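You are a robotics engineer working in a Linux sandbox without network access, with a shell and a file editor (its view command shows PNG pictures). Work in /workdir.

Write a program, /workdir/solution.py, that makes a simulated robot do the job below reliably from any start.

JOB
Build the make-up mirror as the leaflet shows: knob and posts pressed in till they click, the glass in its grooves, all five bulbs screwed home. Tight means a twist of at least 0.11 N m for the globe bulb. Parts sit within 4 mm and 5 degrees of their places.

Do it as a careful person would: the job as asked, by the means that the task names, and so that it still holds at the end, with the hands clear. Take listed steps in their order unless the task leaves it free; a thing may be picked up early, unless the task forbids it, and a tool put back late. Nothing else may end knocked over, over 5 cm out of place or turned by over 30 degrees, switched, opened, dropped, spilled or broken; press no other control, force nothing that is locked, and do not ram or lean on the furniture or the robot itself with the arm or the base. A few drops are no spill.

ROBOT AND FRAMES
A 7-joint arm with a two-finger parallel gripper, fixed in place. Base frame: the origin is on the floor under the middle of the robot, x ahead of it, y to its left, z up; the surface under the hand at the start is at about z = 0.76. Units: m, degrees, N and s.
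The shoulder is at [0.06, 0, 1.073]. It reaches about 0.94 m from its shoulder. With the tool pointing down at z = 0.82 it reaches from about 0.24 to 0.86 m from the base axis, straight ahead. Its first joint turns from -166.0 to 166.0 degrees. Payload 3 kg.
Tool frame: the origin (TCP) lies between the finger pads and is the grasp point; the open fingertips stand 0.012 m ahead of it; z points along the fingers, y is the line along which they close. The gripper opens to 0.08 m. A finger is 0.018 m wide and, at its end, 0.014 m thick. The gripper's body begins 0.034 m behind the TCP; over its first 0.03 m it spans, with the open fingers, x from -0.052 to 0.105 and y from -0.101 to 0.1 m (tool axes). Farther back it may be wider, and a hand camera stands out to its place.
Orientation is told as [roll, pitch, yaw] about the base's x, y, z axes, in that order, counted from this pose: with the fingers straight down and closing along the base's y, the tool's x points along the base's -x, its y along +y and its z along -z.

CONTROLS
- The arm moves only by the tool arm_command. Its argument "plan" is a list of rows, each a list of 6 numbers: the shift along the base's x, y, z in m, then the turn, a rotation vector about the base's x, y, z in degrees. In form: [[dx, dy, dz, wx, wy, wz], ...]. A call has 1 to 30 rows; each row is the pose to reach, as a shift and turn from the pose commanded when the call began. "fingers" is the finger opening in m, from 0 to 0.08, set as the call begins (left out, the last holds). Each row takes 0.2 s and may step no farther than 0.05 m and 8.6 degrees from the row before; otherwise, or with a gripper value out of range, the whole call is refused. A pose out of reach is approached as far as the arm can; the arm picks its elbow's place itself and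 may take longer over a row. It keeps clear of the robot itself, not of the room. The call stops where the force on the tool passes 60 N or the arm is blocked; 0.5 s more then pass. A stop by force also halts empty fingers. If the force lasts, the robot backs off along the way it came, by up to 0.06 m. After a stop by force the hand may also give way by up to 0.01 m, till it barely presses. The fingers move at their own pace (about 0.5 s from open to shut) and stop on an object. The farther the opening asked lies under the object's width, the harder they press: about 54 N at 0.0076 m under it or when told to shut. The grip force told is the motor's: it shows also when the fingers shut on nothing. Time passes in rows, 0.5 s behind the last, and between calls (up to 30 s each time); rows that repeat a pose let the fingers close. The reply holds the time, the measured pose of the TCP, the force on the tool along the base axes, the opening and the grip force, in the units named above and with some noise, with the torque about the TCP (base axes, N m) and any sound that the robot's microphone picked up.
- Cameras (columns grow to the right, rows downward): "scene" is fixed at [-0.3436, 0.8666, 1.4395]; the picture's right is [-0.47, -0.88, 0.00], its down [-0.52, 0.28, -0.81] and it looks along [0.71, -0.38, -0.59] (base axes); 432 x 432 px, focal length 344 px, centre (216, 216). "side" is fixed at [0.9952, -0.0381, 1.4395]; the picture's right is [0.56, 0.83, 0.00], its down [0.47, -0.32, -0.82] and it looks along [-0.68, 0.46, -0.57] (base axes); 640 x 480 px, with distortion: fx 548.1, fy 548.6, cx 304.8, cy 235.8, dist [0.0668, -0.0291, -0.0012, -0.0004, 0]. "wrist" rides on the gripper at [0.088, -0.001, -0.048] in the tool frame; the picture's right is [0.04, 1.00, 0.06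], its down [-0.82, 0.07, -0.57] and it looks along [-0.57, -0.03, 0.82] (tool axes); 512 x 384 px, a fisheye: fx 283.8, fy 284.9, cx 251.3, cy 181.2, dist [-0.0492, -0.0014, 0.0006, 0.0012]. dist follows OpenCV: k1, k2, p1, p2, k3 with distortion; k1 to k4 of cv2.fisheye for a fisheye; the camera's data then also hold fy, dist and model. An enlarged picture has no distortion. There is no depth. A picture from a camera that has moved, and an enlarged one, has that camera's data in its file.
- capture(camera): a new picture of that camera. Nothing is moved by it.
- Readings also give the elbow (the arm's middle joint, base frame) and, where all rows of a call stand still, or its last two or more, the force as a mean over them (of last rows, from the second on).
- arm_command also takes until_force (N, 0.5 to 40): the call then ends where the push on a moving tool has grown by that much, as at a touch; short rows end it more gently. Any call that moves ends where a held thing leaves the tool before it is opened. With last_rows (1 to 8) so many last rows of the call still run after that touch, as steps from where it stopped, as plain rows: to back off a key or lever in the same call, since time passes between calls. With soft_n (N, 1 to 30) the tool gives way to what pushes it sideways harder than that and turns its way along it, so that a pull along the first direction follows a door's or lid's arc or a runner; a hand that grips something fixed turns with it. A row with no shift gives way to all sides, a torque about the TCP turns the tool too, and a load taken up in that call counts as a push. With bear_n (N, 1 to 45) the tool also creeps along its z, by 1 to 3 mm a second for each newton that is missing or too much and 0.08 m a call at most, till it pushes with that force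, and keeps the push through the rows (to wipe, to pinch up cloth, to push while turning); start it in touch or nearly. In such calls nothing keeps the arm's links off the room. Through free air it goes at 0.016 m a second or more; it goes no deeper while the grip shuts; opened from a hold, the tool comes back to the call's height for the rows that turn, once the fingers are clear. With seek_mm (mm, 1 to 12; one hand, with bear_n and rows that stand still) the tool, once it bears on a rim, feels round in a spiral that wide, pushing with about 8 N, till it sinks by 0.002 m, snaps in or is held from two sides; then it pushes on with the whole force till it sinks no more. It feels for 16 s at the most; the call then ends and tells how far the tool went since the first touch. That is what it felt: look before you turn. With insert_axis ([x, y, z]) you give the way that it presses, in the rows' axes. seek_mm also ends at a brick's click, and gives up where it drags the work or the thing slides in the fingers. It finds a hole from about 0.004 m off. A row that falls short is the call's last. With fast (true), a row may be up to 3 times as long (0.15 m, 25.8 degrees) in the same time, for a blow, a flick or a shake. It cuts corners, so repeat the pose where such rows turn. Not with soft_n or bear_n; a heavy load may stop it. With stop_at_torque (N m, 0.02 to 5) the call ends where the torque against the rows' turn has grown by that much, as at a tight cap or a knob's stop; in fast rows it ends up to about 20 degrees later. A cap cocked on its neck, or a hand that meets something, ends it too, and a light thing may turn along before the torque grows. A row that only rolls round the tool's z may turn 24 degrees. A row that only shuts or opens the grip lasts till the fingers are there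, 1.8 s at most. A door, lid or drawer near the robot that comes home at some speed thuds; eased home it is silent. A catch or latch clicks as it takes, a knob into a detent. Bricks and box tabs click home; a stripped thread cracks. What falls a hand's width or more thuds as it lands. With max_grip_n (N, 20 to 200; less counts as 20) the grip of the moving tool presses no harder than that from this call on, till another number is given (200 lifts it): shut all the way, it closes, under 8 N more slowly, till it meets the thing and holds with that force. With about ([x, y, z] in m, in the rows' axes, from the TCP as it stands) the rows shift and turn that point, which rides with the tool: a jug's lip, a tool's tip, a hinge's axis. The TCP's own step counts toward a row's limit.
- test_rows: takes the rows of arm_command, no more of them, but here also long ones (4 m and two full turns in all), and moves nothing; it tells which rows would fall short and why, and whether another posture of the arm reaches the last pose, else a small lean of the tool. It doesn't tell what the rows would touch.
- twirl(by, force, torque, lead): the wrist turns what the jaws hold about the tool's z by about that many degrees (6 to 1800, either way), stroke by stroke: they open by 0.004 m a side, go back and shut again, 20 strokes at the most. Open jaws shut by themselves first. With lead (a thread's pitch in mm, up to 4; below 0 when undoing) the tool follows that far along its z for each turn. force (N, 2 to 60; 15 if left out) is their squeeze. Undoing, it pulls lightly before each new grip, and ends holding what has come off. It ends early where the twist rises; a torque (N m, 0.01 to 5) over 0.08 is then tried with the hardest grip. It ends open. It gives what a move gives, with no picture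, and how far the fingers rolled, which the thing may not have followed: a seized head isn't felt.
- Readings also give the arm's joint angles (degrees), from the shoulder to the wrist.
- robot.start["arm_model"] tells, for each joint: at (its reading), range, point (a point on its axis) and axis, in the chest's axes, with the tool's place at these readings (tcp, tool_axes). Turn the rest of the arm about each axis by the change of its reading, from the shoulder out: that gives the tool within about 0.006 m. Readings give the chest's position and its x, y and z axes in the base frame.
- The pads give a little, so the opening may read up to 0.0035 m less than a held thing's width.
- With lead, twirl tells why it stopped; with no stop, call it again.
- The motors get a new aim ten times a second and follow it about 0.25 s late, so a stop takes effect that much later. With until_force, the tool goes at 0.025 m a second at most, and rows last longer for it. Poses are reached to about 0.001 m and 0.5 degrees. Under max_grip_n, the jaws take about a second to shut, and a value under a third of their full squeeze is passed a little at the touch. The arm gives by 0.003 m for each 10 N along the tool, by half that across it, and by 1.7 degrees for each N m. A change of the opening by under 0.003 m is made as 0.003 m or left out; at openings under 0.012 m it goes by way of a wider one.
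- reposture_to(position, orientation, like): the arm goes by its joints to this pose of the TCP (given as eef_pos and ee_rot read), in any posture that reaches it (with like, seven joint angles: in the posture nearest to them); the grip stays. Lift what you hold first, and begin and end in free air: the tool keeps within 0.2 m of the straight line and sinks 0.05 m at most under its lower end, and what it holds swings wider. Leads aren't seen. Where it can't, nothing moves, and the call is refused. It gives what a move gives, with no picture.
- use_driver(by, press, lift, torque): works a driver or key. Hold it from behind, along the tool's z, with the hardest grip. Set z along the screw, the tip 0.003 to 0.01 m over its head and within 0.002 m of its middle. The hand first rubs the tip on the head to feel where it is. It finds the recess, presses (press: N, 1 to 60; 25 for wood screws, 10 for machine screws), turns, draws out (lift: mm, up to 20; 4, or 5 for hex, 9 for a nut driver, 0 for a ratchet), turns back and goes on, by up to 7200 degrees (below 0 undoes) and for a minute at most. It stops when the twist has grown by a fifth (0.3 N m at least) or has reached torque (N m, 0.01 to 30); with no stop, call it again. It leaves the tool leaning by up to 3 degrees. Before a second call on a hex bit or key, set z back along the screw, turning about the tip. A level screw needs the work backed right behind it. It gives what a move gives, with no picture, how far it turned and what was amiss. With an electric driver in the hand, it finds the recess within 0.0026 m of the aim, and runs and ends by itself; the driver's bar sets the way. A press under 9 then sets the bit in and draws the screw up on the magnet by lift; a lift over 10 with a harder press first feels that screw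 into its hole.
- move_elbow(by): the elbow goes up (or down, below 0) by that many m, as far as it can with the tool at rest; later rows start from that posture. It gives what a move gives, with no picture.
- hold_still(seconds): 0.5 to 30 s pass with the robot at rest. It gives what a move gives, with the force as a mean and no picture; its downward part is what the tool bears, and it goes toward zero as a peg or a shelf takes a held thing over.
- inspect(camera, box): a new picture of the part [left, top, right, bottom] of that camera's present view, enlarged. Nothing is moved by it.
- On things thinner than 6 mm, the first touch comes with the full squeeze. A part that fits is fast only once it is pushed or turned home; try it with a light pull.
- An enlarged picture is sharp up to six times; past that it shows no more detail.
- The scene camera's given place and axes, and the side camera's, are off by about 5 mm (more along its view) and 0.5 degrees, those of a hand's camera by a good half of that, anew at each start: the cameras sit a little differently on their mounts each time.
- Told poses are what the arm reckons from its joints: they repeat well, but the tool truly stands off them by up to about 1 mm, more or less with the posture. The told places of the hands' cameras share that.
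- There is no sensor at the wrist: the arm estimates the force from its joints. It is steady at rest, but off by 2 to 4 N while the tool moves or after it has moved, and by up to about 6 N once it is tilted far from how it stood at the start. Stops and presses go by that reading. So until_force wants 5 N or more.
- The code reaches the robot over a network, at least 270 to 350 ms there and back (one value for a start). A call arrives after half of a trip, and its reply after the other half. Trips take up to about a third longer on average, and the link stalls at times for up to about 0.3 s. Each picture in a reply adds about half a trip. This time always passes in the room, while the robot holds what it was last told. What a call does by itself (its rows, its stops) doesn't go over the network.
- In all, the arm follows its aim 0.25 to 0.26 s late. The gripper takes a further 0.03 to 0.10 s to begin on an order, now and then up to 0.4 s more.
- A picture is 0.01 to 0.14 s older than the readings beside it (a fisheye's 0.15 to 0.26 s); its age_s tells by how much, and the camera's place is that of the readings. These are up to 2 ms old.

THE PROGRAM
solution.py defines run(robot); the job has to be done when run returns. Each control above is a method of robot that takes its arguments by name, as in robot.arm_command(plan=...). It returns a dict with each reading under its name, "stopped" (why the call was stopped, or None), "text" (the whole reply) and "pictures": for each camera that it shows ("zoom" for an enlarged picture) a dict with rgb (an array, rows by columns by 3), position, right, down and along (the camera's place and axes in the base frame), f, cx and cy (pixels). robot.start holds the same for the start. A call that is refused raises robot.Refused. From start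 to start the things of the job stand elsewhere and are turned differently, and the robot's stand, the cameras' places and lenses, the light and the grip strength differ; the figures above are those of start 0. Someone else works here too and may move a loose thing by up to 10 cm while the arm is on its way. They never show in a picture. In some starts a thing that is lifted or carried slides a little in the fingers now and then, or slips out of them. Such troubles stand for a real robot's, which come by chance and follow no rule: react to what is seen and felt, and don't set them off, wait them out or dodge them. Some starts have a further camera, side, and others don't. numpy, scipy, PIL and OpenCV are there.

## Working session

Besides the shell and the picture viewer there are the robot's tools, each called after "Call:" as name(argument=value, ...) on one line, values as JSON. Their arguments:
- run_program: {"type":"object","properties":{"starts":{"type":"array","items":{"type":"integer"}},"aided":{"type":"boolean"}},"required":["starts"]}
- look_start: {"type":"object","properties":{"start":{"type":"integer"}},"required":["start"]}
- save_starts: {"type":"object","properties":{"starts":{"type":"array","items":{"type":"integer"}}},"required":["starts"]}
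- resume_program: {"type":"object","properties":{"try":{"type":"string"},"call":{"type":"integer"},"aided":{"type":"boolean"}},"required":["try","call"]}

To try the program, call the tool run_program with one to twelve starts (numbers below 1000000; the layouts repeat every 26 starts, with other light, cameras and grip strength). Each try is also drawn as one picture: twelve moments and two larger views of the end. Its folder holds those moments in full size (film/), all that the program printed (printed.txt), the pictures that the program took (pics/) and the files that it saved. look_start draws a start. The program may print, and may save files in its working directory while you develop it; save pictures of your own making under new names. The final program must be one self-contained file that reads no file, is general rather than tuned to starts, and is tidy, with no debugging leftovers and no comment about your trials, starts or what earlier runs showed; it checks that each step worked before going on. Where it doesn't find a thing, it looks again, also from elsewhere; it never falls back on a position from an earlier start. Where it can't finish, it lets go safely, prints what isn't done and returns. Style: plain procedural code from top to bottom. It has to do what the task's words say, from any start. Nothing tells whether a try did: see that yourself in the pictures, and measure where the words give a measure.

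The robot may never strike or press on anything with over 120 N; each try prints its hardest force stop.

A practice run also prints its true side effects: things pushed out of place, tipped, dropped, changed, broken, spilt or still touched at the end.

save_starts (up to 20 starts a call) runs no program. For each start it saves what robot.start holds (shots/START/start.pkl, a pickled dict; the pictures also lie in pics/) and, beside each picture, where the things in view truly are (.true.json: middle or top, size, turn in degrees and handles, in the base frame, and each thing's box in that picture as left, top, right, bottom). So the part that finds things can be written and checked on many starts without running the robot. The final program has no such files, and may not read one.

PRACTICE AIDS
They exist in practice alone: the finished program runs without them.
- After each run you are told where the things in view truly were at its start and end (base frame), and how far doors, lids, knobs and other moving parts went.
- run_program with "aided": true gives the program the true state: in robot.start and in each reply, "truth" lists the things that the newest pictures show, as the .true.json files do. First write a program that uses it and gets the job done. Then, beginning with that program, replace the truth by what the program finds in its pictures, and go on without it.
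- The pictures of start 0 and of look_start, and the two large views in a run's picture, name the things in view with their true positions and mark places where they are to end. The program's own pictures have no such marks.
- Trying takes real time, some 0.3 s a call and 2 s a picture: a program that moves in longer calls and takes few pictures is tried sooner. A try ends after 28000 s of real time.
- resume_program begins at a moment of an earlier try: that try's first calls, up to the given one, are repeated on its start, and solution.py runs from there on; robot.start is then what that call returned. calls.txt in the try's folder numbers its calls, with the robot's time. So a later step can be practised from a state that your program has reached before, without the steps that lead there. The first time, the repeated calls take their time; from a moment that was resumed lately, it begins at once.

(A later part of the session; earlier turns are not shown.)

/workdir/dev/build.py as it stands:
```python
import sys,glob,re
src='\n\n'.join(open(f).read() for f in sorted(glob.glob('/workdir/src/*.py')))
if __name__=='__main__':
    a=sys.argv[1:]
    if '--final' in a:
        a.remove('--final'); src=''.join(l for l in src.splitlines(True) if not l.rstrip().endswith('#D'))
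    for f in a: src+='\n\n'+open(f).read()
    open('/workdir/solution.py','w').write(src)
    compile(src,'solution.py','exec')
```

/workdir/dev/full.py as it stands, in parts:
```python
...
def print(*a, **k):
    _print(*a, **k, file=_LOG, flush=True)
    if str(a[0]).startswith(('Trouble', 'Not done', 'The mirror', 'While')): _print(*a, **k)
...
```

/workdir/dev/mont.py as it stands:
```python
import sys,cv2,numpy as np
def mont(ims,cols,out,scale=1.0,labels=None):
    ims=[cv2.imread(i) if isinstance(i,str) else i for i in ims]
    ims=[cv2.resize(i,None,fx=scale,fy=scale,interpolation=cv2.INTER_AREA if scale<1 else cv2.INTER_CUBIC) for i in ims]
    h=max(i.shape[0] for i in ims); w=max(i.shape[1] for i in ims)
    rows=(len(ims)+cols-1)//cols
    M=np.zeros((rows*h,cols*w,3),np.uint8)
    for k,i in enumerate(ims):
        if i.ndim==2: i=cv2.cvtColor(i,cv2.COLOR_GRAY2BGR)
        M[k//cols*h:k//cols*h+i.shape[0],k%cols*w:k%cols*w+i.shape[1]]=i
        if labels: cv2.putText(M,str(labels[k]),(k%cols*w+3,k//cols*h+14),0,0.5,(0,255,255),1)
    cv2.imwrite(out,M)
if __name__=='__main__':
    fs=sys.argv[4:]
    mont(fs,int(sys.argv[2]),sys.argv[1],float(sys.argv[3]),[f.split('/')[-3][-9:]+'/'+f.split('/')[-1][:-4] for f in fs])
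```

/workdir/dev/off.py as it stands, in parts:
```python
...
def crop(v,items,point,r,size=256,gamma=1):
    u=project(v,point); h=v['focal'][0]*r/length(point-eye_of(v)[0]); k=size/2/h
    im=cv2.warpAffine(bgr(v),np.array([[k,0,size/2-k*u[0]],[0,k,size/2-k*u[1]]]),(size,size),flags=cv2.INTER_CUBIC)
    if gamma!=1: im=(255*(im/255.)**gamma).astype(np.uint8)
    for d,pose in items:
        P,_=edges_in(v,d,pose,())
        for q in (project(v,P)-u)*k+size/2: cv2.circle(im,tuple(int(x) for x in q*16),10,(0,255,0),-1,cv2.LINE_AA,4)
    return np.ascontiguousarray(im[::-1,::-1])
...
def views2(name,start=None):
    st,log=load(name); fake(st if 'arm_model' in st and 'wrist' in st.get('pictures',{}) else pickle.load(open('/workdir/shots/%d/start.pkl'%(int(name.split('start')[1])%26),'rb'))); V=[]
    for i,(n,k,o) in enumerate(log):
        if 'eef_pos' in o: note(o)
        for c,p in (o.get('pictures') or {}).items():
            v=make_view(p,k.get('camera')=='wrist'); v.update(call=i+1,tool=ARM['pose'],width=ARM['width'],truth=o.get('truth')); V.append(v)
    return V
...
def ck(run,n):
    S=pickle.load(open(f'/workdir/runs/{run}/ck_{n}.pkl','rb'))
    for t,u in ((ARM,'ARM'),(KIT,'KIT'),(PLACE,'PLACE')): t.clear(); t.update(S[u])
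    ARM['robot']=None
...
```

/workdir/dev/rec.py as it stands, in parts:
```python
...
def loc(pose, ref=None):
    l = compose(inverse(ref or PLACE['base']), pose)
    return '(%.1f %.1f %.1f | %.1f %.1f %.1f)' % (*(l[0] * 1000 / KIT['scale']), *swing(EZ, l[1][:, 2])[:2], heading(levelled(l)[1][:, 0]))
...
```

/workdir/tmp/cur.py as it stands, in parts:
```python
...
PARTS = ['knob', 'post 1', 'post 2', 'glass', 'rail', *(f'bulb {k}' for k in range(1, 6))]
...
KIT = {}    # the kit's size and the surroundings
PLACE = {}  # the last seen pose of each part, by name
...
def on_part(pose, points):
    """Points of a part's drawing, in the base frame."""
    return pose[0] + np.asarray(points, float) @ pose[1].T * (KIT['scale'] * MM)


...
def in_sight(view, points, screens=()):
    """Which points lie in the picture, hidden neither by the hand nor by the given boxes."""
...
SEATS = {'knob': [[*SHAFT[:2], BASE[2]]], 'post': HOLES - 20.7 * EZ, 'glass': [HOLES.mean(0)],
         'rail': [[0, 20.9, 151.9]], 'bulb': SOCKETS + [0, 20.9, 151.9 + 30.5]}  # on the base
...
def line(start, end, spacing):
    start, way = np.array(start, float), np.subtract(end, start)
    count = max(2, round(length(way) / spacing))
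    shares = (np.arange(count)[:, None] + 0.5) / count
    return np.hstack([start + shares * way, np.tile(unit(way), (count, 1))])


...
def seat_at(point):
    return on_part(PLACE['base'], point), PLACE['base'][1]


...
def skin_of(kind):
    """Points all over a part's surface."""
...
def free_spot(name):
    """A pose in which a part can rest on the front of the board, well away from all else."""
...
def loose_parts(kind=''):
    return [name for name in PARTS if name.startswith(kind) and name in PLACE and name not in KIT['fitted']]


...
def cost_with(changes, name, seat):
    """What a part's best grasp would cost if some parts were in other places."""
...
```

Call:
resume_program(try="027_start10", call=351, aided=true)

```text
start 10: the program ran to its end; ended at 884 s after 46 calls; force stops 0; side effects: the hand isn't clear of mir bulb1; picture: runs/028_start10/film.png
truly, at the start (base frame, m): mirror base middle [0.362, 0.486, 0.776], turned -45.0 degrees; mirror glass middle [0.107, 0.607, 0.815], turned -119.0 degrees; bulb rail middle [0.439, 0.209, 0.774], turned -45.0 degrees; dimmer knob middle [0.054, 0.577, 0.765], turned 60.0 degrees; grooved post middle [0.264, 0.63, 0.832], turned 135.0 degrees; grooved post middle [0.505, 0.387, 0.832], turned 135.0 degrees; globe bulb middle [0.452, 0.108, 0.766], turned 6.0 degrees; globe bulb middle [0.504, 0.275, 0.786], turned -45.0 degrees; globe bulb middle [0.185, 0.405, 0.77], turned 137.0 degrees; globe bulb middle [0.675, 0.275, 0.77], turned 23.0 degrees; globe bulb middle [0.597, 0.368, 0.77], turned -174.0 degrees; teal work board middle [0.328, 0.453, 0.765], turned -45.0 degrees; face wash tube cap middle [0.696, 0.195, 0.783], turned 133.0 degrees; face wash tube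 middle [0.756, 0.251, 0.767], turned 133.0 degrees
truly, at the end (base frame, m): mirror base middle [0.353, 0.482, 0.776], turned -50.0 degrees; mirror glass middle [0.368, 0.495, 0.843], turned -51.0 degrees; bulb rail middle [0.368, 0.495, 0.922], turned -51.0 degrees; dimmer knob middle [0.33, 0.463, 0.793], turned 83.0 degrees; grooved post middle [0.313, 0.562, 0.84], turned 129.0 degrees; grooved post middle [0.425, 0.427, 0.84], turned -51.0 degrees; globe bulb middle [0.452, 0.108, 0.766], turned 6.0 degrees; globe bulb middle [0.298, 0.581, 0.954], turned 40.0 degrees; globe bulb middle [0.185, 0.405, 0.77], turned 137.0 degrees; globe bulb middle [0.675, 0.275, 0.77], turned 23.0 degrees; globe bulb middle [0.597, 0.368, 0.77], turned -174.0 degrees; teal work board middle [0.328, 0.453, 0.765], turned -45.0 degrees; make-up mirror leaflet middle [0.531, 0.743, 1.043], turned -57.0 degrees; upper vanity chest drawer middle [0.534, 0.746, 0.856], slid to 0.0 (shut 0.0, open 0.15); lower vanity chest drawer middle [0.534, 0.746, 0.785], slid to 0.0 (shut 0.0, open 0.15); hand cream tube middle [0.578, 0.677, 0.782], turned 33.0 degrees
truly, parts that move: upper vanity chest drawer slides from 0 (shut) to 150 (open) mm: 0 at the start, 0 to 0 on the way, 0 at the end; lower vanity chest drawer slides from 0 (shut) to 150 (open) mm: 0 at the start, 0 to 0 on the way, 0 at the end; swing mirror turns from -15 (shut) to 18 (open) degrees: 0 at the start, 0 to 0 on the way, 0 at the end
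; pose off [ 0.  -0.2 -0.1]
   twirl 540 0.06 z 972.5 [ 2.6 -2.   0.5] None {'fingers rolled': 540.0}
(-45.0, 162.0) 81.0
   twirl 350 0.06 z 970.5 [ 1.  -0.8  1.5] None {'fingers rolled': 350.0}
(-45.0, 172.0) 75.6
0 167.7 [-0.1, 0.03, 0.02] [ 0.7 -0.8  2.6] (-45.0, 169.0)
1 164.8 [-0.09, 0.04, 0.03] [ 0.5 -0.3  2.9] (-45.0, 166.0)
2 161.7 [-0.11, 0.21, 0.05] [ 2.  -0.6  2. ] (-45.0, 163.0)
3 158.6 [-0.06, 0.18, 0.02] [ 1.2 -0.7  2.8] (-45.0, 160.0)
4 155.9 [-0.13, 0.2, -0.04] [ 1.5 -0.2  3.2] (-45.0, 157.0)
5 152.7 [-0.22, 0.11, -0.07] [1.3 0.3 2.4] (-45.0, 154.0)
6 149.8 [-0.28, 0.15, 0.0] [0.3 0.7 1.6] (-45.0, 151.0)
7 146.6 [-0.06, 0.15, 0.01] [ 0.6 -0.3  2.5] (-45.0, 148.0)
8 143.9 [0.02, -0.01, 0.03] [-0.2 -1.2  2.2] (-45.0, 145.0)
9 140.7 [-0.12, 0.25, -0.07] [ 1.4 -0.2  3.4] (-45.0, 142.0)
10 137.7 [-0.02, 0.34, -0.05] [ 2.  -1.4  2.8] (-45.0, 139.0)
11 134.8 [-0.24, 0.16, -0.11] [0.7 0.7 2.2] (-45.0, 136.0)
12 131.6 [-0.18, 0.2, -0.06] [1.5 0.3 2.2] (-45.0, 133.0)
13 128.6 [-0.25, 0.17, 0.01] [1.3 0.8 1.5] (-45.0, 130.0)
14 125.8 [-0.17, 0.06, 0.01] [1.  0.  1.6] (-45.0, 127.0)
15 122.7 [-0.06, 0.04, -0.05] [ 1.1 -0.6  3.1] (-45.0, 124.0)
16 119.6 [-0.09, 0.06, 0.04] [ 1.1 -0.5  2.6] (-45.0, 121.0)
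17 116.5 [-0.06, 0.13, -0.01] [1.1 0.  0.4] (-45.0, 118.0)
18 113.7 [0.0, 0.1, -0.01] [ 1.3 -0.7  3.2] (-45.0, 115.0)
19 110.7 [-0.08, 0.07, 0.0] [0.6 0.2 3.4] (-45.0, 112.0)
20 107.7 [0.04, -0.04, 0.02] [ 0.5 -1.1  2.8] (-45.0, 109.0)
21 104.8 [0.07, 0.06, 0.04] [ 0.9 -1.7  2. ] (-45.0, 106.0)
22 101.6 [-0.24, 0.09, 0.06] [0.6 1.2 0.5] (-45.0, 103.0)
23 98.9 [-0.21, 0.03, 0.1] [0.5 0.4 1.3] (-45.0, 100.0)
24 95.8 [-0.08, 0.02, -0.06] [1.2 0.  1.6] (-45.0, 97.0)
25 92.8 [0.05, 0.04, 0.06] [ 0.7 -0.6  1.7] (-45.0, 94.0)
26 89.9 [-0.01, -0.02, 0.05] [ 0.5 -0.4  0.5] (-46.0, 92.0)
27 87.5 [-0.12, -0.06, 0.37] [3.  0.3 1.5] (-47.0, 91.0)
28 83.9 [-0.1, 0.1, -0.03] [ 1.1 -0.9  1.9] (-51.0, 91.0)
time_s: 871.2
eef_pos: [0.2981, 0.5806, 0.9701]
ee_rot: [-0.2, -0.2, 83.9]
ft_force: [1.1, -0.9, 1.9]
mean force: [1.46, -0.96, 1.87]
ft_torque: [-0.1, 0.1, -0.03]
width: 0.0318
finger_force: 36.1
joint angles: [75.9, 19.7, -8.9, 107.8, 3.6, 52.5, -18.5]
elbow: [0.1171, 0.1749, 1.3428]
joints allow a turn about the tool's z of: [170.0, -200.0]
chest position: [0.0002, 0.0002, 1.073]
chest axes: [[1.0, 0.0, 0.0], [0.0, 1.0, 0.0], [0.0, 0.0, 1.0]]
[-0.1, 0.11, -0.04]
[-0.09, 0.09, -0.03]
[-0.08, 0.1, -0.04]
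[-0.09, 0.1, -0.05]
[-0.07, 0.09, -0.06]
[-0.07, 0.1, -0.05]
```

```bash
cd /workdir && for s in 14 7 4; do echo "--- $s"; grep -n -B7 -A1 -m3 "Trouble" runs/027_start$s/dev.txt | cut -c1-200; done
```

```text
--- 14
69-== rail held: call 245, t 472, real 1015
70-   seat: post 1 (0.2 0.3 -0.0 | 0.1 -0.1 0.5) 0.76
71-   seat: post 2 (0.6 0.3 0.0 | 0.1 -0.1 0.3) 0.67
72-   in hand rail (-1.2 0.0 -16.8 | -0.3 0.2 0.0) 0.85 truth-est [-0.6 -0.1 -0.7] tilt 0/0
73-   lowered rail miss [-0.3  -0.03  0.  ] (0.0 -0.4 -0.3 | 0.0 0.0 -0.0) [-0.6  1.   1.8] 
74-   pressed [ 0.1  0.3 -0.2] [-2.1 -2.  16.1] 
75-   offset rail (-1.5 0.5 4.0 | -0.2 -0.8 -0.5) 0.19 truth-est [ 1.4 -1.1 36.3] tilt 0/1
76:Trouble: the rail is not to be seen in its seat
77-== TROUBLE: call 269, t 511, real 1078
78-   mirror (-0.6 0.9 0.0 | -0.0 -0.0 -0.2) 0.46
79:r0.19 r0.19 r0.18 r0.17 r0.17 r0.17 r0.17 r0.17 r0.17 r0.17 r0.17 r0.16 r0.16 r0.16 r0.16 r0.15 r0.15 r0.15 r0.15 r0.14 r0.14 r0.13 r0.13 r0.06 b0.74 b0.68 b0.65 b0.63 b0.63 /0.34 Trouble: not to b
80-== TROUBLE: call 315, t 578, real 1173
81-   mirror (0.1 -0.1 0.0 | -0.0 -0.0 -0.0) 0.47
82-r0.19 r0.19 r0.18 r0.18 r0.17 r0.17 r0.17 r0.16 r0.16 r0.16 r0.15 r0.15 r0.15 r0.15 r0.15 r0.15 r0.15 r0.14 r0.14 r0.14 r0.14 r0.13 r0.13 r0.06 b0.72 b0.70 b0.70 b0.68 b0.64 /0.35 == survey: call 3
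83:Trouble: no rail is to be seen
84-== TROUBLE: call 360, t 674, real 1279
--- 7
22-   gripped 19.8 of 19.8 off [0.21 0.17 0.09] [ 0.8 -0.2  0.4]
23-== post 2 held: call 113, t 265, real 768
24-   seat: base (-0.4 1.1 -0.0 | -0.0 -0.0 0.1) 0.86
25-   in hand post 2 (-0.4 -0.0 0.2 | 0.0 -0.0 0.1) 0.90 truth-est [ 0.3  0.  -0.6] tilt 0/0
26-   lowered post 2 miss [0.29 0.52 0.  ] (-0.5 0.4 1.3 | 0.1 0.1 0.4) [-0.1 -1.   0.2] 
27-   pressed [-0.1 -0.1 -1.1] [-2.6 -7.5 36.2] snap
28-   offset post 2 (0.3 0.1 3.9 | 0.0 -0.0 0.1) 0.68 truth-est [ 0.4  0.2 -4.1] tilt 0/0
29:Trouble: the post stands too high
30-== TROUBLE: call 138, t 297, real 826
--- 4
14-   lowered glass miss [0.02 0.64 0.  ] (-1.8 1.4 -1.6 | -0.4 -0.6 0.5) [-1.4 -1.1 -0.3] 
15-   locate glass (-361.3 -87.0 -2.0 | -0.1 0.6 -179.8) change (-1.2 -0.1 -0.5 | 0.6 -0.0 -0.1) 0.76
16-== glass aside: call 101, t 223, real 715
17-   grasp knob 4.6 (-212.2 -53.0 15.5 | 0.0 -0.0 75.4)
18-   locate knob (-212.6 -54.0 -0.4 | 0.0 -0.0 0.4) change (-0.4 -1.0 0.1 | -0.0 0.0 0.0) 0.74
19-   grasp knob 4.5 (-212.6 -54.0 15.6 | 0.0 -0.0 75.4)
20-   locate knob (-212.6 -54.1 -0.2 | 0.0 -0.0 0.4) change (0.0 -0.1 0.1 | -0.0 0.0 0.0) 0.04
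21:Trouble: the knob is not where it was
22-== TROUBLE: call 110, t 241, real 734
--
27-   grasp knob 4.5 (-151.9 -70.7 15.7 | 0.0 -0.0 75.3)
28-   locate knob (-152.3 -70.6 -0.8 | 0.0 -0.0 0.3) change (-0.4 0.2 -0.6 | -0.0 0.0 -0.0) 0.76
29-   gripped 23.7 of 25.0 off [0.3  0.27 0.1 ] [1.2 1.  0.2]
30-== knob held: call 172, t 375, real 931
31-   seat: base (-1.5 -0.4 -0.4 | -0.0 0.0 0.0) 0.75
32-   in hand knob (-0.3 -0.7 -0.1 | 0.1 -0.0 -0.0) 0.84 truth-est [1.8 0.6 0.2] tilt 0/0
33-   lowered knob miss [-0.03 -0.22  0.  ] (-0.3 -0.5 8.2 | 0.1 0.1 0.1) [ 1.   0.8 -1.3] 
34:Trouble: the knob did not go all the way down
35-== TROUBLE: call 184, t 392, real 955
36-   mirror (2.0 0.1 0.0 | -0.0 -0.0 -0.0) 0.53
37-g0.58 /0.26 r0.45 /0.37 p0.52 p0.50 /0.15 b0.63 b0.62 b0.58 b0.57 b0.57 /0.40 == survey: call 232, t 465, real 1115
38-== knob held: call 232, t 465, real 1115
39-   seat: base (-1.9 0.0 -0.3 | -0.0 0.0 0.1) 0.74
40-   in hand knob (-0.1 0.2 0.0 | -0.2 0.1 -0.0) 0.83 truth-est [1.2 0.4 0.2] tilt 0/0
41-   lowered knob miss [ 0.04 -0.24  0.  ] (-0.1 -0.2 8.5 | 0.0 -0.2 0.2) [ 0.7  1.7 -1. ] 
42:Trouble: the knob did not go all the way down
43-== TROUBLE: call 243, t 514, real 1170
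```

```bash
cd /workdir && for s in 6 11; do echo "--- $s"; grep -n -B7 -A7 -m2 "Trouble" runs/027_start$s/dev.txt | cut -c1-200; done; grep -n aside runs/027_start11/dev.txt | cut -c1-200
```

```text
--- 6
45-   locate glass (-263.2 -92.3 -0.9 | -0.0 -0.0 42.0) change (-0.0 -0.0 -0.0 | 0.0 -0.0 0.0) 0.89
46-   gripped 3.9 of 3.9 off [-0.    0.07  0.03] [2.1 0.  0.3]
47-== glass held: call 194, t 398, real 955
48-   seat: post 1 (-0.5 0.3 0.0 | -0.0 -0.0 0.5) 0.72
49-   seat: post 2 (-0.4 -0.1 -0.1 | 0.0 0.1 -0.0) 0.77
50-   in hand glass (5.0 0.5 0.6 | 0.1 -3.3 -0.2) 0.86 truth-est [ 2.2 -2.8 -0.4] tilt 0/3
51-   lowered glass miss [-0.03  0.6   0.  ] (-0.9 -0.2 128.2 | -0.0 0.2 0.0) [ 1.3  0.6 -0.8] 
52:Trouble: the glass did not go all the way down
53-== TROUBLE: call 210, t 419, real 994
54-== glass held: call 212, t 424, real 1003
55-   seat: post 1 (0.3 -0.9 0.0 | 0.0 0.0 0.1) 0.84
56-   seat: post 2 (0.1 -0.1 -0.1 | 0.1 0.1 0.1) 0.78
57-   in hand glass (-6.8 0.0 -0.3 | 0.2 3.6 0.2) 0.90 truth-est [ 1.  -0.8  0.3] tilt 4/4
58-   lowered glass miss [-0.48  0.25  0.  ] (0.0 -0.4 -1.2 | -0.1 -0.2 -0.0) [1.3 0.6 1.1] 
59-   offset glass (0.7 -0.0 0.4 | 0.4 0.0 0.1) 0.90 truth-est [ 1.2  0.1 -0.7] tilt 0/0
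--
143-== bulb 4 in socket: call 455, t 1145, real 1819
144-   twirl 1080 0.06 z 991.8 [ 2.4 -0.3 -0.2] None {'fingers rolled': 900.0}
145-   twirl 540 0.06 z 990.5 [-0.2 -0.7 -0.1] the twist at the wrist rose to the torque asked for {'fingers rolled': 136.0}
146-   twirl 30 0.14 z 990.5 [ 1.1  0.4 -1.5] the twist at the wrist rose to the torque asked for {'fingers rolled': 12.0}
147-   rail (0.5 6.9 0.4 | -0.0 0.0 -7.6) 0.81
148-   offset bulb 4 (0.3 -0.2 0.5 | 0.8 0.3 0.0) 0.87 truth-est [ 1.  -0.3 -1.3] tilt 0/1
149-== bulb 4 fast: call 463, t 1250, real 1952
150:Trouble: there is no room to grip the bulb
151-== TROUBLE: call 463, t 1250, real 1955
152-Trouble: there is no room to grip the bulb
153-== TROUBLE: call 465, t 1259, real 1961
154-   mirror (0.3 0.9 0.0 | -0.0 -0.0 -0.0) 0.49
155-b0.77 /0.34 == survey: call 509, t 1325, real 2031
156-   setting aside bulb 2 (99.4 -75.3 17.1 | 5.1 -70.2 -176.8) to (307.4 73.5 16.9 | 5.1 -70.8 -176.8)
157-   grasp bulb 2 14.8 (109.5 -74.5 17.1 | 19.9 1.4 94.1)
--- 11
8-   locate glass (-279.0 -99.9 0.0 | -0.0 0.0 68.7) change (-0.3 -0.4 0.4 | 0.0 0.0 0.1) 0.80
9-   gripped 3.9 of 3.9 off [-0.41  0.13 -0.22] [ 0.2 -1.6 -0.7]
10-   clips (-1.5 -0.9 -0.0 | 0.0 -0.0 -0.3) 0.52
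11-   in hand glass (0.1 0.3 0.5 | -0.0 0.5 0.3) 0.91 truth-est [-0.3 -0.8 -1. ] tilt 0/0
12-   on the rim at 23.2
13-   sought (0.8 0.2 19.2 | -0.2 -0.6 2.6)
14-   lowered glass miss [-0.57 -0.28  0.  ] (0.4 1.3 19.2 | 0.1 -0.4 3.1) [ 0.7 -2.4 -1.2] 
15:Trouble: the glass did not go all the way down
16-== TROUBLE: call 95, t 226, real 709
17-   setting aside glass (-279.0 -99.9 0.0 | -0.0 0.0 68.7) to (-154.0 -85.8 0.0 | -0.0 0.0 -0.0)
18-   clips (-1.3 -0.9 0.0 | 0.0 0.0 -0.4) 0.55
19-   in hand glass (5.7 -0.2 1.5 | 0.0 -3.1 -0.1) 0.89 truth-est [ 0.1 -0.7 -1.2] tilt 3/3
20-   on the rim at 23.5
21-   sought (0.5 -1.3 1.2 | 0.2 0.3 -0.0)
22-   lowered glass miss [-0.47  0.37  0.  ] (0.5 -1.2 1.3 | 0.2 0.3 -0.0) [ 0.9 -0.7 -2.4] 
--
155-== bulb 3 in socket: call 485, t 1276, real 2003
156-   twirl 1080 0.06 z 981.0 [-0.1 -0.8  0.2] None {'fingers rolled': 910.0}
157-   twirl 540 0.06 z 980.5 [-0.6 -1.3 -0.3] the twist at the wrist rose to the torque asked for {'fingers rolled': 82.0}
158-   twirl 30 0.14 z 980.5 [-1.1 -1.7 -1.9] the twist at the wrist rose to the torque asked for {'fingers rolled': 12.0}
159-   rail (0.4 -0.6 0.3 | -0.0 -0.0 0.3) 0.87
160-   offset bulb 3 (0.1 -0.2 0.7 | 0.7 -0.2 0.0) 0.87 truth-est [-0.1  0.1 -1.1] tilt 0/1
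161-== bulb 3 fast: call 493, t 1387, real 2134
162:Trouble: there is no room to grip the bulb
163-== TROUBLE: call 493, t 1387, real 2136
164-Trouble: there is no room to grip the bulb
165-== TROUBLE: call 495, t 1394, real 2141
166-   mirror (-0.8 0.1 0.0 | -0.0 0.0 -0.2) 0.51
167-b0.61 /0.44 == survey: call 541, t 1464, real 2209
168-Trouble: there is no room to grip the bulb
169-== TROUBLE: call 541, t 1464, real 2211
4:   setting aside glass (-278.9 -99.7 -0.6 | -0.0 0.0 68.6) to (-154.0 -85.8 0.0 | -0.0 0.0 -0.0)
17:   setting aside glass (-279.0 -99.9 0.0 | -0.0 0.0 68.7) to (-154.0 -85.8 0.0 | -0.0 0.0 -0.0)
24:== glass aside: call 116, t 255, real 758
```

```bash
cd /workdir && grep -h -o "calibrate.*" runs/027_start{1,4,5,6,7,8,9,10,11,12,14,18}/dev.txt | cut -c1-120; for s in 1 4 5 6 7 8 9 10 11 12 14 18; do echo -n "$s: "; grep -h "in hand [kp]" runs/027_start$s/dev.txt | grep -o "truth-est \[[^]]*\]" | cut -c11- | tr '\n' ' '; grep -m1 "seat: base" runs/027_start$s/dev.txt; done; ls runs/027_start4/f0[01]*jpg runs/027_start6/f0[12]*jpg | sed 's/.*\///' | tr '\n' ' '; sed -n 44,62p runs/027_start4/dev.txt | cut -c1-160
```

```text
calibrate 0.76 1.004336945176359 [-1.07  0.47  8.64  0.02  0.1  -0.02] [473.86 570.21 766.39]
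calibrate 0.54 1.0197033583947708 [ 2.72 -1.08 -1.03  0.06 -0.32  0.29] [681.98  99.99 770.64]
calibrate 0.74 1.0052127120974383 [ 0.9  -0.4   5.21  0.01  0.1  -0.22] [297.42 645.37 766.8 ]
calibrate 0.76 1.0174469606718501 [-0.62  2.76 -4.36  0.03 -0.08  0.14] [420.09 503.76 770.05]
calibrate 0.78 1.0444381837097834 [-2.    0.43  0.48 -0.1   0.09  0.2 ] [361.56 571.08 766.73]
calibrate 0.76 0.9778659602411085 [ 1.84 -0.23 -1.45  0.42  0.09  0.18] [401.38 487.17 762.19]
calibrate 0.74 0.9828592495564331 [-0.18  4.09 -3.24  0.33  0.24  0.04] [403.46 605.84 768.15]
calibrate 0.74 0.9796896636659562 [ 0.75  2.72 -4.2   0.14  0.1   0.02] [362.49 487.25 756.46]
calibrate 0.77 1.0204758523873343 [ 1.12  4.16 -3.32 -0.12 -0.41 -0.13] [318.   536.4  758.07]
calibrate 0.67 0.9967040437994968 [ 2.72 -0.8  -5.02 -0.   -0.03  0.16] [224.3  636.55 755.51]
calibrate 0.68 1.0086914751208582 [ 2.81  1.94 -3.53  0.29 -0.05  0.08] [285.45 642.22 761.13]
calibrate 0.77 1.0460227116892955 [-0.96  1.52 -1.18  0.12 -0.05 -0.45] [446.19 541.71 755.06]
1: [ 0.2 -0.5  0.4] [-0.7 -0.2  0.5] [-0.3 -0.3  0.5]    seat: base (0.1 0.6 -0.1 | -0.0 0.0 -0.1) 0.78
4: [1.8 0.6 0.2] [1.2 0.4 0.2] [1.1 0.9 0.2] [1.5 0.2 0.2] [1.1 0.2 0.2] [0.8 0.3 0.5]    seat: base (-1.5 -0.4 -0.4 | -0.0 0.0 0.0) 0.75
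5: [-0.5 -0.4 -0.1] [-0.3  0.6 -0.4] [-0.4  0.1  0.4] [ 0.  -0.1  0.1] [-1.  -0.2 -0.4] [-0.   0.1  0.3] [-0.1  0.2 -0.4]    seat: base (-0.2 0.2 -0.2 | -0.0 0.0 -0.1) 0.84
6: [ 0.5 -0.9  0.1] [ 0.8 -0.6 -0.2] [ 0.9 -1.2  0.1]    seat: base (0.1 0.4 -0.1 | -0.0 0.0 -0.2) 0.81
7: [-0.  -0.3 -0.2] [ 0.3  0.  -0.6] [0.1 0.2 0.4]    seat: base (-0.1 0.2 -0.0 | -0.0 0.0 -0.2) 0.80
8: [ 0.1 -0.6  0.2] [0.4 0.  0.8] [ 0.2 -0.7  0.1]    seat: base (-0.1 0.1 0.0 | -0.0 0.0 -0.0) 0.84
9: [-0.1 -0.8 -0.9] [-0.7 -1.1  0.2] [-0.8 -1.1 -0.6]    seat: base (0.3 0.3 0.4 | -0.0 0.0 -0.0) 0.83
10: [-0.3 -0.9 -0.8] [-0.9 -0.3 -0.2] [-0.6 -0.4 -1.3]    seat: base (0.2 0.5 0.3 | -0.0 0.0 -0.1) 0.78
11: [-0.7  0.1  0.1] [-0.4 -0.7  0.5] [-0.8 -0.6 -0.3]    seat: base (-0.0 -0.2 0.2 | -0.0 -0.0 -0.0) 0.87
12: [-0.6 -0.5  0.7] [-1.  -0.2  0.4] [-0.9 -0.3  0.1]    seat: base (-0.7 0.4 -0.0 | -0.0 0.0 0.1) 0.75
14: [ 0.   0.3 -0.2] [-0.1  0.8 -0.1] [-0.1 -0.1 -0.8]    seat: base (0.2 0.0 -0.1 | -0.0 0.0 -0.1) 0.78
18: [-0.5  0.1  0.9] [-0.5 -0.4  0.7] [-1.  -0.6  0.5]    seat: base (-0.0 0.0 -0.2 | -0.0 -0.0 0.0) 0.84
f001_glass_76.jpg f002_glass_78.jpg f003_clips_63.jpg f004_glass_71.jpg f005_glass_64.jpg f006_knob_73.jpg f007_knob_38.jpg f008_knob_75.jpg f009_knob_64.jpg f010_base_74.jpg f011_knob_84.jpg f012_base_74.jpg f013_knob_83.jpg f014_knob_86.jpg f015_knob_70.jpg f016_knob_62.jpg f017_knob_66.jpg f018_base_74.jpg f019_knob_81.jpg f010_base_86.jpg f011_post2_84.jpg f012_post2_76.jpg f013_post1_76.jpg f014_post1_40.jpg f015_post1_74.jpg f016_post1_31.jpg f017_base_86.jpg f018_post1_82.jpg f019_post1_69.jpg f020_glass_82.jpg f021_glass_82.jpg f022_post1_71.jpg f023_post2_77.jpg f024_glass_86.jpg f025_post1_83.jpg f026_post2_78.jpg f027_glass_89.jpg f028_glass_89.jpg f029_rail_88.jpg    setting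 aside knob (-151.0 -70.2 -0.8 | 0.0 -0.0 0.3) to (-133.6 -123.5 0.0 | 0.0 -0.0 -0.0)
   in hand knob (0.4 0.2 -0.2 | 0.0 0.0 0.0) 0.87 truth-est [1.1 0.9 0.2] tilt 0/0
   lowered knob miss [ 0.15 -0.32  0.  ] (0.3 0.4 -0.9 | 0.0 0.1 0.0) [ 0.  -0.1  0.3] 
   locate knob (-133.8 -123.6 -0.8 | -0.0 0.1 45.0) change (-0.6 -0.4 0.1 | -0.0 0.0 0.0) 0.71
== knob aside: call 256, t 535, real 1197
   grasp knob 4.7 (-133.8 -123.6 15.2 | -0.0 0.1 -150.0)
   locate knob (-133.9 -122.1 -0.7 | -0.0 0.1 45.0) change (1.0 1.1 0.1 | 0.0 0.0 -0.0) 0.64
   grasp knob 4.7 (-133.8 -122.1 15.3 | -0.0 0.1 -150.0)
   locate knob (-133.8 -122.2 -0.6 | -0.0 0.1 45.0) change (-0.0 -0.1 0.0 | 0.0 0.0 -0.0) 0.74
   gripped 24.4 of 25.0 off [ 0.03 -0.34 -0.13] [ 0.5  0.9 -2. ]
== knob held: call 270, t 571, real 1229
   seat: base (-0.1 -0.0 -0.4 | -0.0 0.0 -0.0) 0.75
   in hand knob (0.7 -0.2 -0.4 | 0.0 0.1 -0.0) 0.82 truth-est [1.5 0.2 0.2] tilt 0/0
   on the rim at 9.1
   sought (2.4 0.6 0.1 | -0.0 0.4 0.1)
   lowered knob miss [-0.01 -0.25  0.  ] (2.3 0.5 0.1 | -0.0 0.4 0.1) [0.9 1.1 0.9] 
   pressed [ 0.1  0.3 -1.3] [-10.7   1.5  34.2] snap
   offset knob (1.3 -1.7 -0.2 | -0.2 0.3 0.0) 0.77 truth-est [ 1.8  0.6 -0.1] tilt 0/0
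== knob fast: call 293, t 610, real 1284
```

```bash
cd /workdir && python - <<'EOF'
import cv2,numpy as np
I=[cv2.imread('runs/%s.jpg'%x) for x in ['027_start4/f010_base_74','027_start4/f011_knob_84','027_start6/f024_glass_86']]
cv2.imwrite('tmp/m.png',np.vstack([np.hstack(I[:2]),I[2]]))
EOF
head -3 runs/027_start4/dev.txt | cut -c1-200; grep -h -o "calibrate.*" runs/*_start4/{printed,dev}.txt 2>/dev/null
```

```text
   base 0.57 (np.float64(1.019421565193268), array([ 4.1 , -3.7 , -0.6 , -0.25, -0.47,  0.33]))
g0.60 /0.24 p0.47 p0.47 /0.23    calibrate 0.54 1.0197033583947708 [ 2.72 -1.08 -1.03  0.06 -0.32  0.29] [681.98  99.99 770.64]
g0.60 /0.20 r0.45 /0.37 p0.55 p0.50 /0.19 b0.64 b0.63 b0.62 b0.52 b0.52 /0.35 k0.58 /0.21 == survey: call 64, t 129, real 564
calibrate 0.54 1.0200067334720955 [ 3.14  0.5   0.05  0.38 -0.35  0.22] [681.84  99.91 769.46]
calibrate 0.54 1.0197033583947708 [ 2.72 -1.08 -1.03  0.06 -0.32  0.29] [681.98  99.99 770.64]
```

View /workdir/tmp/m.png

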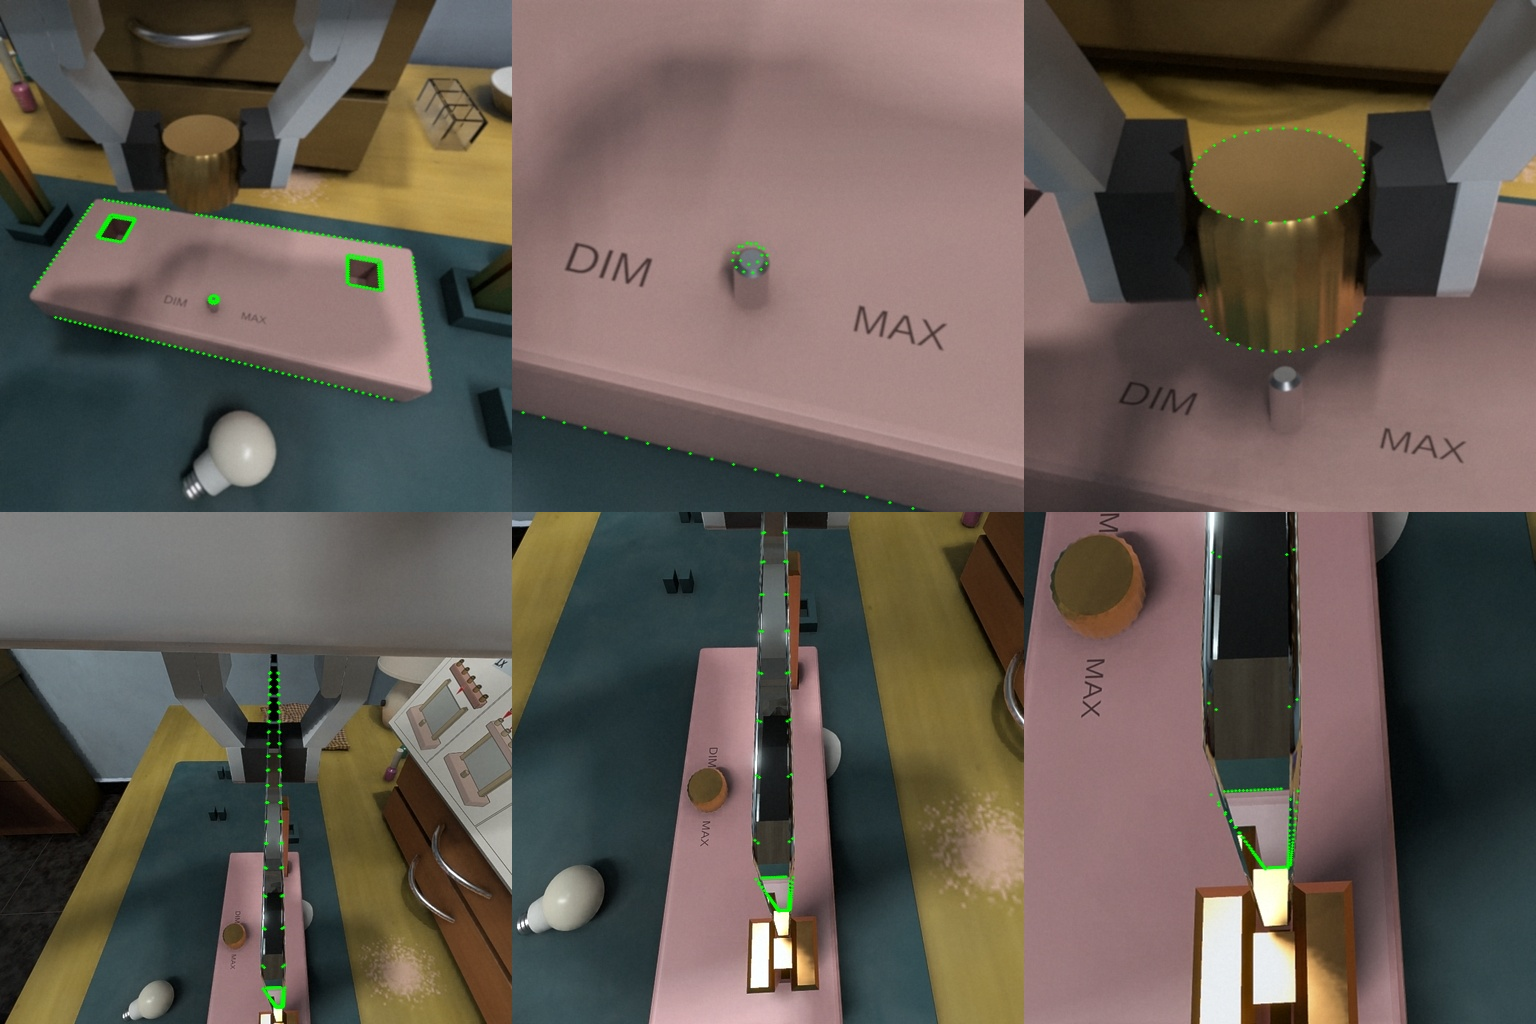

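```bash
cd /workdir && cp -r src bak/src_5 && grep "==" runs/027_start11/dev.txt | cut -d, -f1 | tr '\n' ' '; cat > tmp/t22.py <<'EOF'
exec(open('/workdir/dev/off.py').read())
for run,cks in (('027_start11',None),('027_start6',None)):
  txt=open(f'/workdir/runs/{run}/dev.txt').read()
  for tag in ('survey','glass fast','TROUBLE'):
    n=re.search(r'== %s: call (\d+)'%tag,txt).group(1)
    ck(run,n); print(run,tag,loc(PLACE['base'],PLACE['board']))
    built = dict(zip(PARTS[:5], (seat_at(point) for points in SEATS.values() for point in points)))
    for name in loose_parts('bulb'):
        print('  ',name,loc(PLACE[name]),'%.1f %.1f'%(cost_with({}, name, free_spot(name)),cost_with(built, name, free_spot(name))),'%.1f'%cost_with(built,name,seat_at(SEATS['bulb'][2])),loc(free_spot(name)))
EOF
python tmp/t22.py
```

```text
g0.76 /0.26 r0.64 /0.54 p0.74 p0.70 /0.27 b0.80 b0.80 b0.73 b0.72 b0.61 /0.34 k0.71 /0.57 == survey: call 64 == TROUBLE: call 95 == glass aside: call 116 == knob held: call 133 == knob fast: call 152 == post 2 held: call 166 == post 2 fast: call 190 == post 1 held: call 205 == post 1 fast: call 226 == glass held: call 244 == glass fast: call 270 == rail held: call 285 == rail fast: call 307 == bulb 1 held: call 323 == bulb 1 in socket: call 347 == bulb 1 fast: call 355 == bulb 2 held: call 369 == bulb 2 in socket: call 393 == bulb 2 fast: call 401 == bulb 4 held: call 416 == bulb 4 in socket: call 441 == bulb 4 fast: call 449 == bulb 3 held: call 461 == bulb 3 in socket: call 485 == bulb 3 fast: call 493 == TROUBLE: call 493 == TROUBLE: call 495 b0.61 /0.44 == survey: call 541 == TROUBLE: call 541 == TROUBLE: call 543 b0.62 /0.34 == survey: call 590 == TROUBLE: call 590 == TROUBLE: call 592 == end: call 598 027_start11 survey (-0.3 47.8 0.0 | 0.0 -0.0 0.0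)
   bulb 1 (255.8 -48.2 40.7 | -0.1 -0.6 41.3) 6.0 5.9 2.1 (-149.7 -142.8 17.0 | -16.2 -69.1 41.3)
   bulb 2 (-2.7 -133.4 17.3 | -70.3 -4.7 96.1) 4.3 4.3 4.5 (-104.7 -132.8 17.0 | -70.8 -4.8 96.1)
   bulb 3 (408.7 -216.5 11.0 | -10.8 68.4 9.5) 5.8 5.5 5.4 (-149.7 -142.8 17.0 | -11.1 70.1 9.5)
   bulb 4 (285.0 -0.5 17.5 | 68.4 -7.9 -94.3) 9.2 6.4 7.6 (-149.7 -142.8 17.0 | 70.5 -8.2 -94.3)
   bulb 5 (-69.2 130.8 10.9 | -27.0 -65.8 157.4) inf inf inf (-149.7 -142.8 17.0 | -26.9 -65.7 157.4)
027_start11 glass fast (-0.6 47.9 0.0 | 0.0 -0.0 -0.0)
   bulb 1 (256.1 -48.2 40.7 | -0.1 -0.6 41.3) 5.9 5.9 2.1 (-164.4 -142.9 17.0 | -16.2 -69.1 41.3)
   bulb 2 (-2.4 -133.5 17.3 | -70.3 -4.7 96.1) 4.3 4.3 4.5 (-134.4 -132.9 17.0 | -70.8 -4.8 96.1)
   bulb 3 (409.1 -216.5 11.0 | -10.9 68.4 9.5) 5.7 5.5 5.4 (-164.4 -142.9 17.0 | -11.1 70.1 9.5)
   bulb 4 (285.3 -0.6 17.5 | 68.4 -7.9 -94.3) 6.4 6.4 7.6 (-164.4 -142.9 17.0 | 70.5 -8.2 -94.3)
   bulb 5 (-68.9 130.7 10.9 | -27.0 -65.9 157.5) inf inf inf (-164.4 -142.9 17.0 | -26.9 -65.7 157.5)
027_start11 TROUBLE (-0.3 47.8 0.0 | 0.0 -0.0 0.0)
   bulb 1 (255.8 -48.2 40.7 | -0.1 -0.6 41.3) 5.9 5.9 2.1 (-149.7 -142.8 17.0 | -16.2 -69.1 41.3)
   bulb 2 (-2.7 -133.4 17.3 | -70.3 -4.7 96.1) 4.3 4.3 4.5 (-104.7 -132.8 17.0 | -70.8 -4.8 96.1)
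   bulb 3 (408.7 -216.5 11.0 | -10.8 68.4 9.5) 5.8 5.5 5.4 (-149.7 -142.8 17.0 | -11.1 70.1 9.5)
   bulb 4 (285.0 -0.5 17.5 | 68.4 -7.9 -94.3) 9.2 6.4 7.6 (-149.7 -142.8 17.0 | 70.5 -8.2 -94.3)
   bulb 5 (-69.2 130.8 10.9 | -27.0 -65.8 157.4) inf inf inf (-149.7 -142.8 17.0 | -26.9 -65.7 157.4)
027_start6 survey (-0.3 47.8 0.0 | 0.0 0.0 0.0)
   bulb 1 (331.2 -48.2 40.7 | -1.1 -0.6 48.3) 14.5 5.5 2.1 (-104.8 -132.7 17.0 | -63.2 -32.4 48.3)
   bulb 2 (54.4 -113.7 17.1 | -65.4 -25.4 112.4) 4.4 4.4 4.6 (-104.8 -132.7 17.0 | -66.2 -25.7 112.4)
   bulb 3 (223.8 134.1 11.2 | -80.3 -14.2 100.2) 4.9 4.9 5.6 (-104.8 -132.7 17.0 | -69.9 -12.4 100.2)
   bulb 4 (427.2 -39.2 11.1 | 6.3 70.2 -7.0) 8.2 7.5 7.6 (-104.8 -132.7 17.0 | 6.3 70.7 -7.0)
   bulb 5 (334.4 91.7 17.1 | 22.6 65.7 -16.2) 5.4 5.4 5.2 (-104.8 -132.7 17.0 | 23.1 67.1 -16.2)
027_start6 glass fast (0.2 44.0 0.0 | 0.0 0.0 -0.9)
   bulb 1 (331.4 -39.3 40.7 | -1.1 -0.6 49.2) 14.5 5.5 2.1 (-133.2 -131.0 16.9 | -62.7 -33.3 49.2)
   bulb 2 (55.7 -109.0 17.1 | -65.0 -26.4 113.3) 4.3 4.3 4.6 (-133.2 -131.0 16.9 | -65.8 -26.7 113.3)
   bulb 3 (221.1 141.4 11.2 | -80.0 -15.5 101.1) 4.8 4.8 6.2 (-133.2 -131.0 16.9 | -69.7 -13.5 101.1)
   bulb 4 (427.2 -28.8 11.1 | 5.2 70.3 -6.1) 8.2 7.5 7.6 (-133.2 -131.0 16.9 | 5.2 70.8 -6.1)
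   bulb 5 (332.4 100.7 17.1 | 21.5 66.0 -15.3) 5.4 5.4 5.2 (-133.2 -131.0 16.9 | 22.0 67.5 -15.3)
027_start6 TROUBLE (-0.1 44.8 0.0 | 0.0 0.0 -0.7)
   bulb 1 (331.6 -41.1 40.7 | -1.1 -0.6 49.0) 14.6 5.5 2.1 (-103.2 -141.0 16.9 | -62.8 -33.1 49.0)
   bulb 2 (55.6 -110.0 17.1 | -65.0 -26.2 113.1) 4.4 4.4 4.6 (-103.2 -141.0 16.9 | -65.9 -26.5 113.1)
   bulb 3 (221.9 139.9 11.2 | -80.1 -15.2 101.0) 4.9 4.9 5.7 (-103.2 -141.0 16.9 | -69.8 -13.2 101.0)
   bulb 4 (427.4 -30.9 11.1 | 5.4 70.3 -6.3) 8.2 7.5 7.6 (-103.2 -141.0 16.9 | 5.5 70.8 -6.3)
   bulb 5 (333.0 98.9 17.1 | 21.8 65.9 -15.5) 5.4 5.4 5.2 (-103.2 -141.0 16.9 | 22.3 67.4 -15.5)
```

```bash
cd /workdir && cat > tmp/t23.py <<'EOF'
exec(open('/workdir/dev/off.py').read())
run='027_start11'
V=views2(run); ck(run,64)
b=PLACE['bulb 5']
ims=[crop(v,[(bulb_edges,b)],b[0],0.16,400) for v in V if v['call']<64 and v['model']=='fisheye' and in_sight(v,b[0])]
print(len(ims)); ims=[ims[i] for i in np.linspace(0,len(ims)-1,3).astype(int)]
L=(KIT['room']-PLACE['base'][0])@PLACE['base'][1]*1000
bl=(on_part(b,skin_of('bulb'))-PLACE['base'][0])@PLACE['base'][1]*1000
ba=skin_of('base')*KIT['scale']
def plot(i,j,o,sel):
    im=np.full((500,600,3),255,np.uint8)
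    for g in range(-400,500,50):
        cv2.line(im,(int((g-o[0])*1.3),0),(int((g-o[0])*1.3),500),(220,220,220)); cv2.line(im,(0,int(499-(g-o[1])*1.3)),(600,int(499-(g-o[1])*1.3)),(220,220,220))
    for P,c in ((L[sel],None),(bl,(0,0,255)),(ba,(255,0,255))):
        for p in P: cv2.circle(im,(int((p[i]-o[0])*1.3),int(499-(p[j]-o[1])*1.3)),1,c or (int(min(255,p[2]*1.5)),int(max(0,160-p[2])),0),-1)
    return im
cv2.imwrite('/workdir/tmp/m.png',np.vstack([np.hstack(ims),np.hstack([plot(0,1,(-300,-50),L[:,2]<200),plot(1,2,(-80,-20),abs(L[:,0]+69)<150)])]))
EOF
python tmp/t23.py
```

```text
18
```

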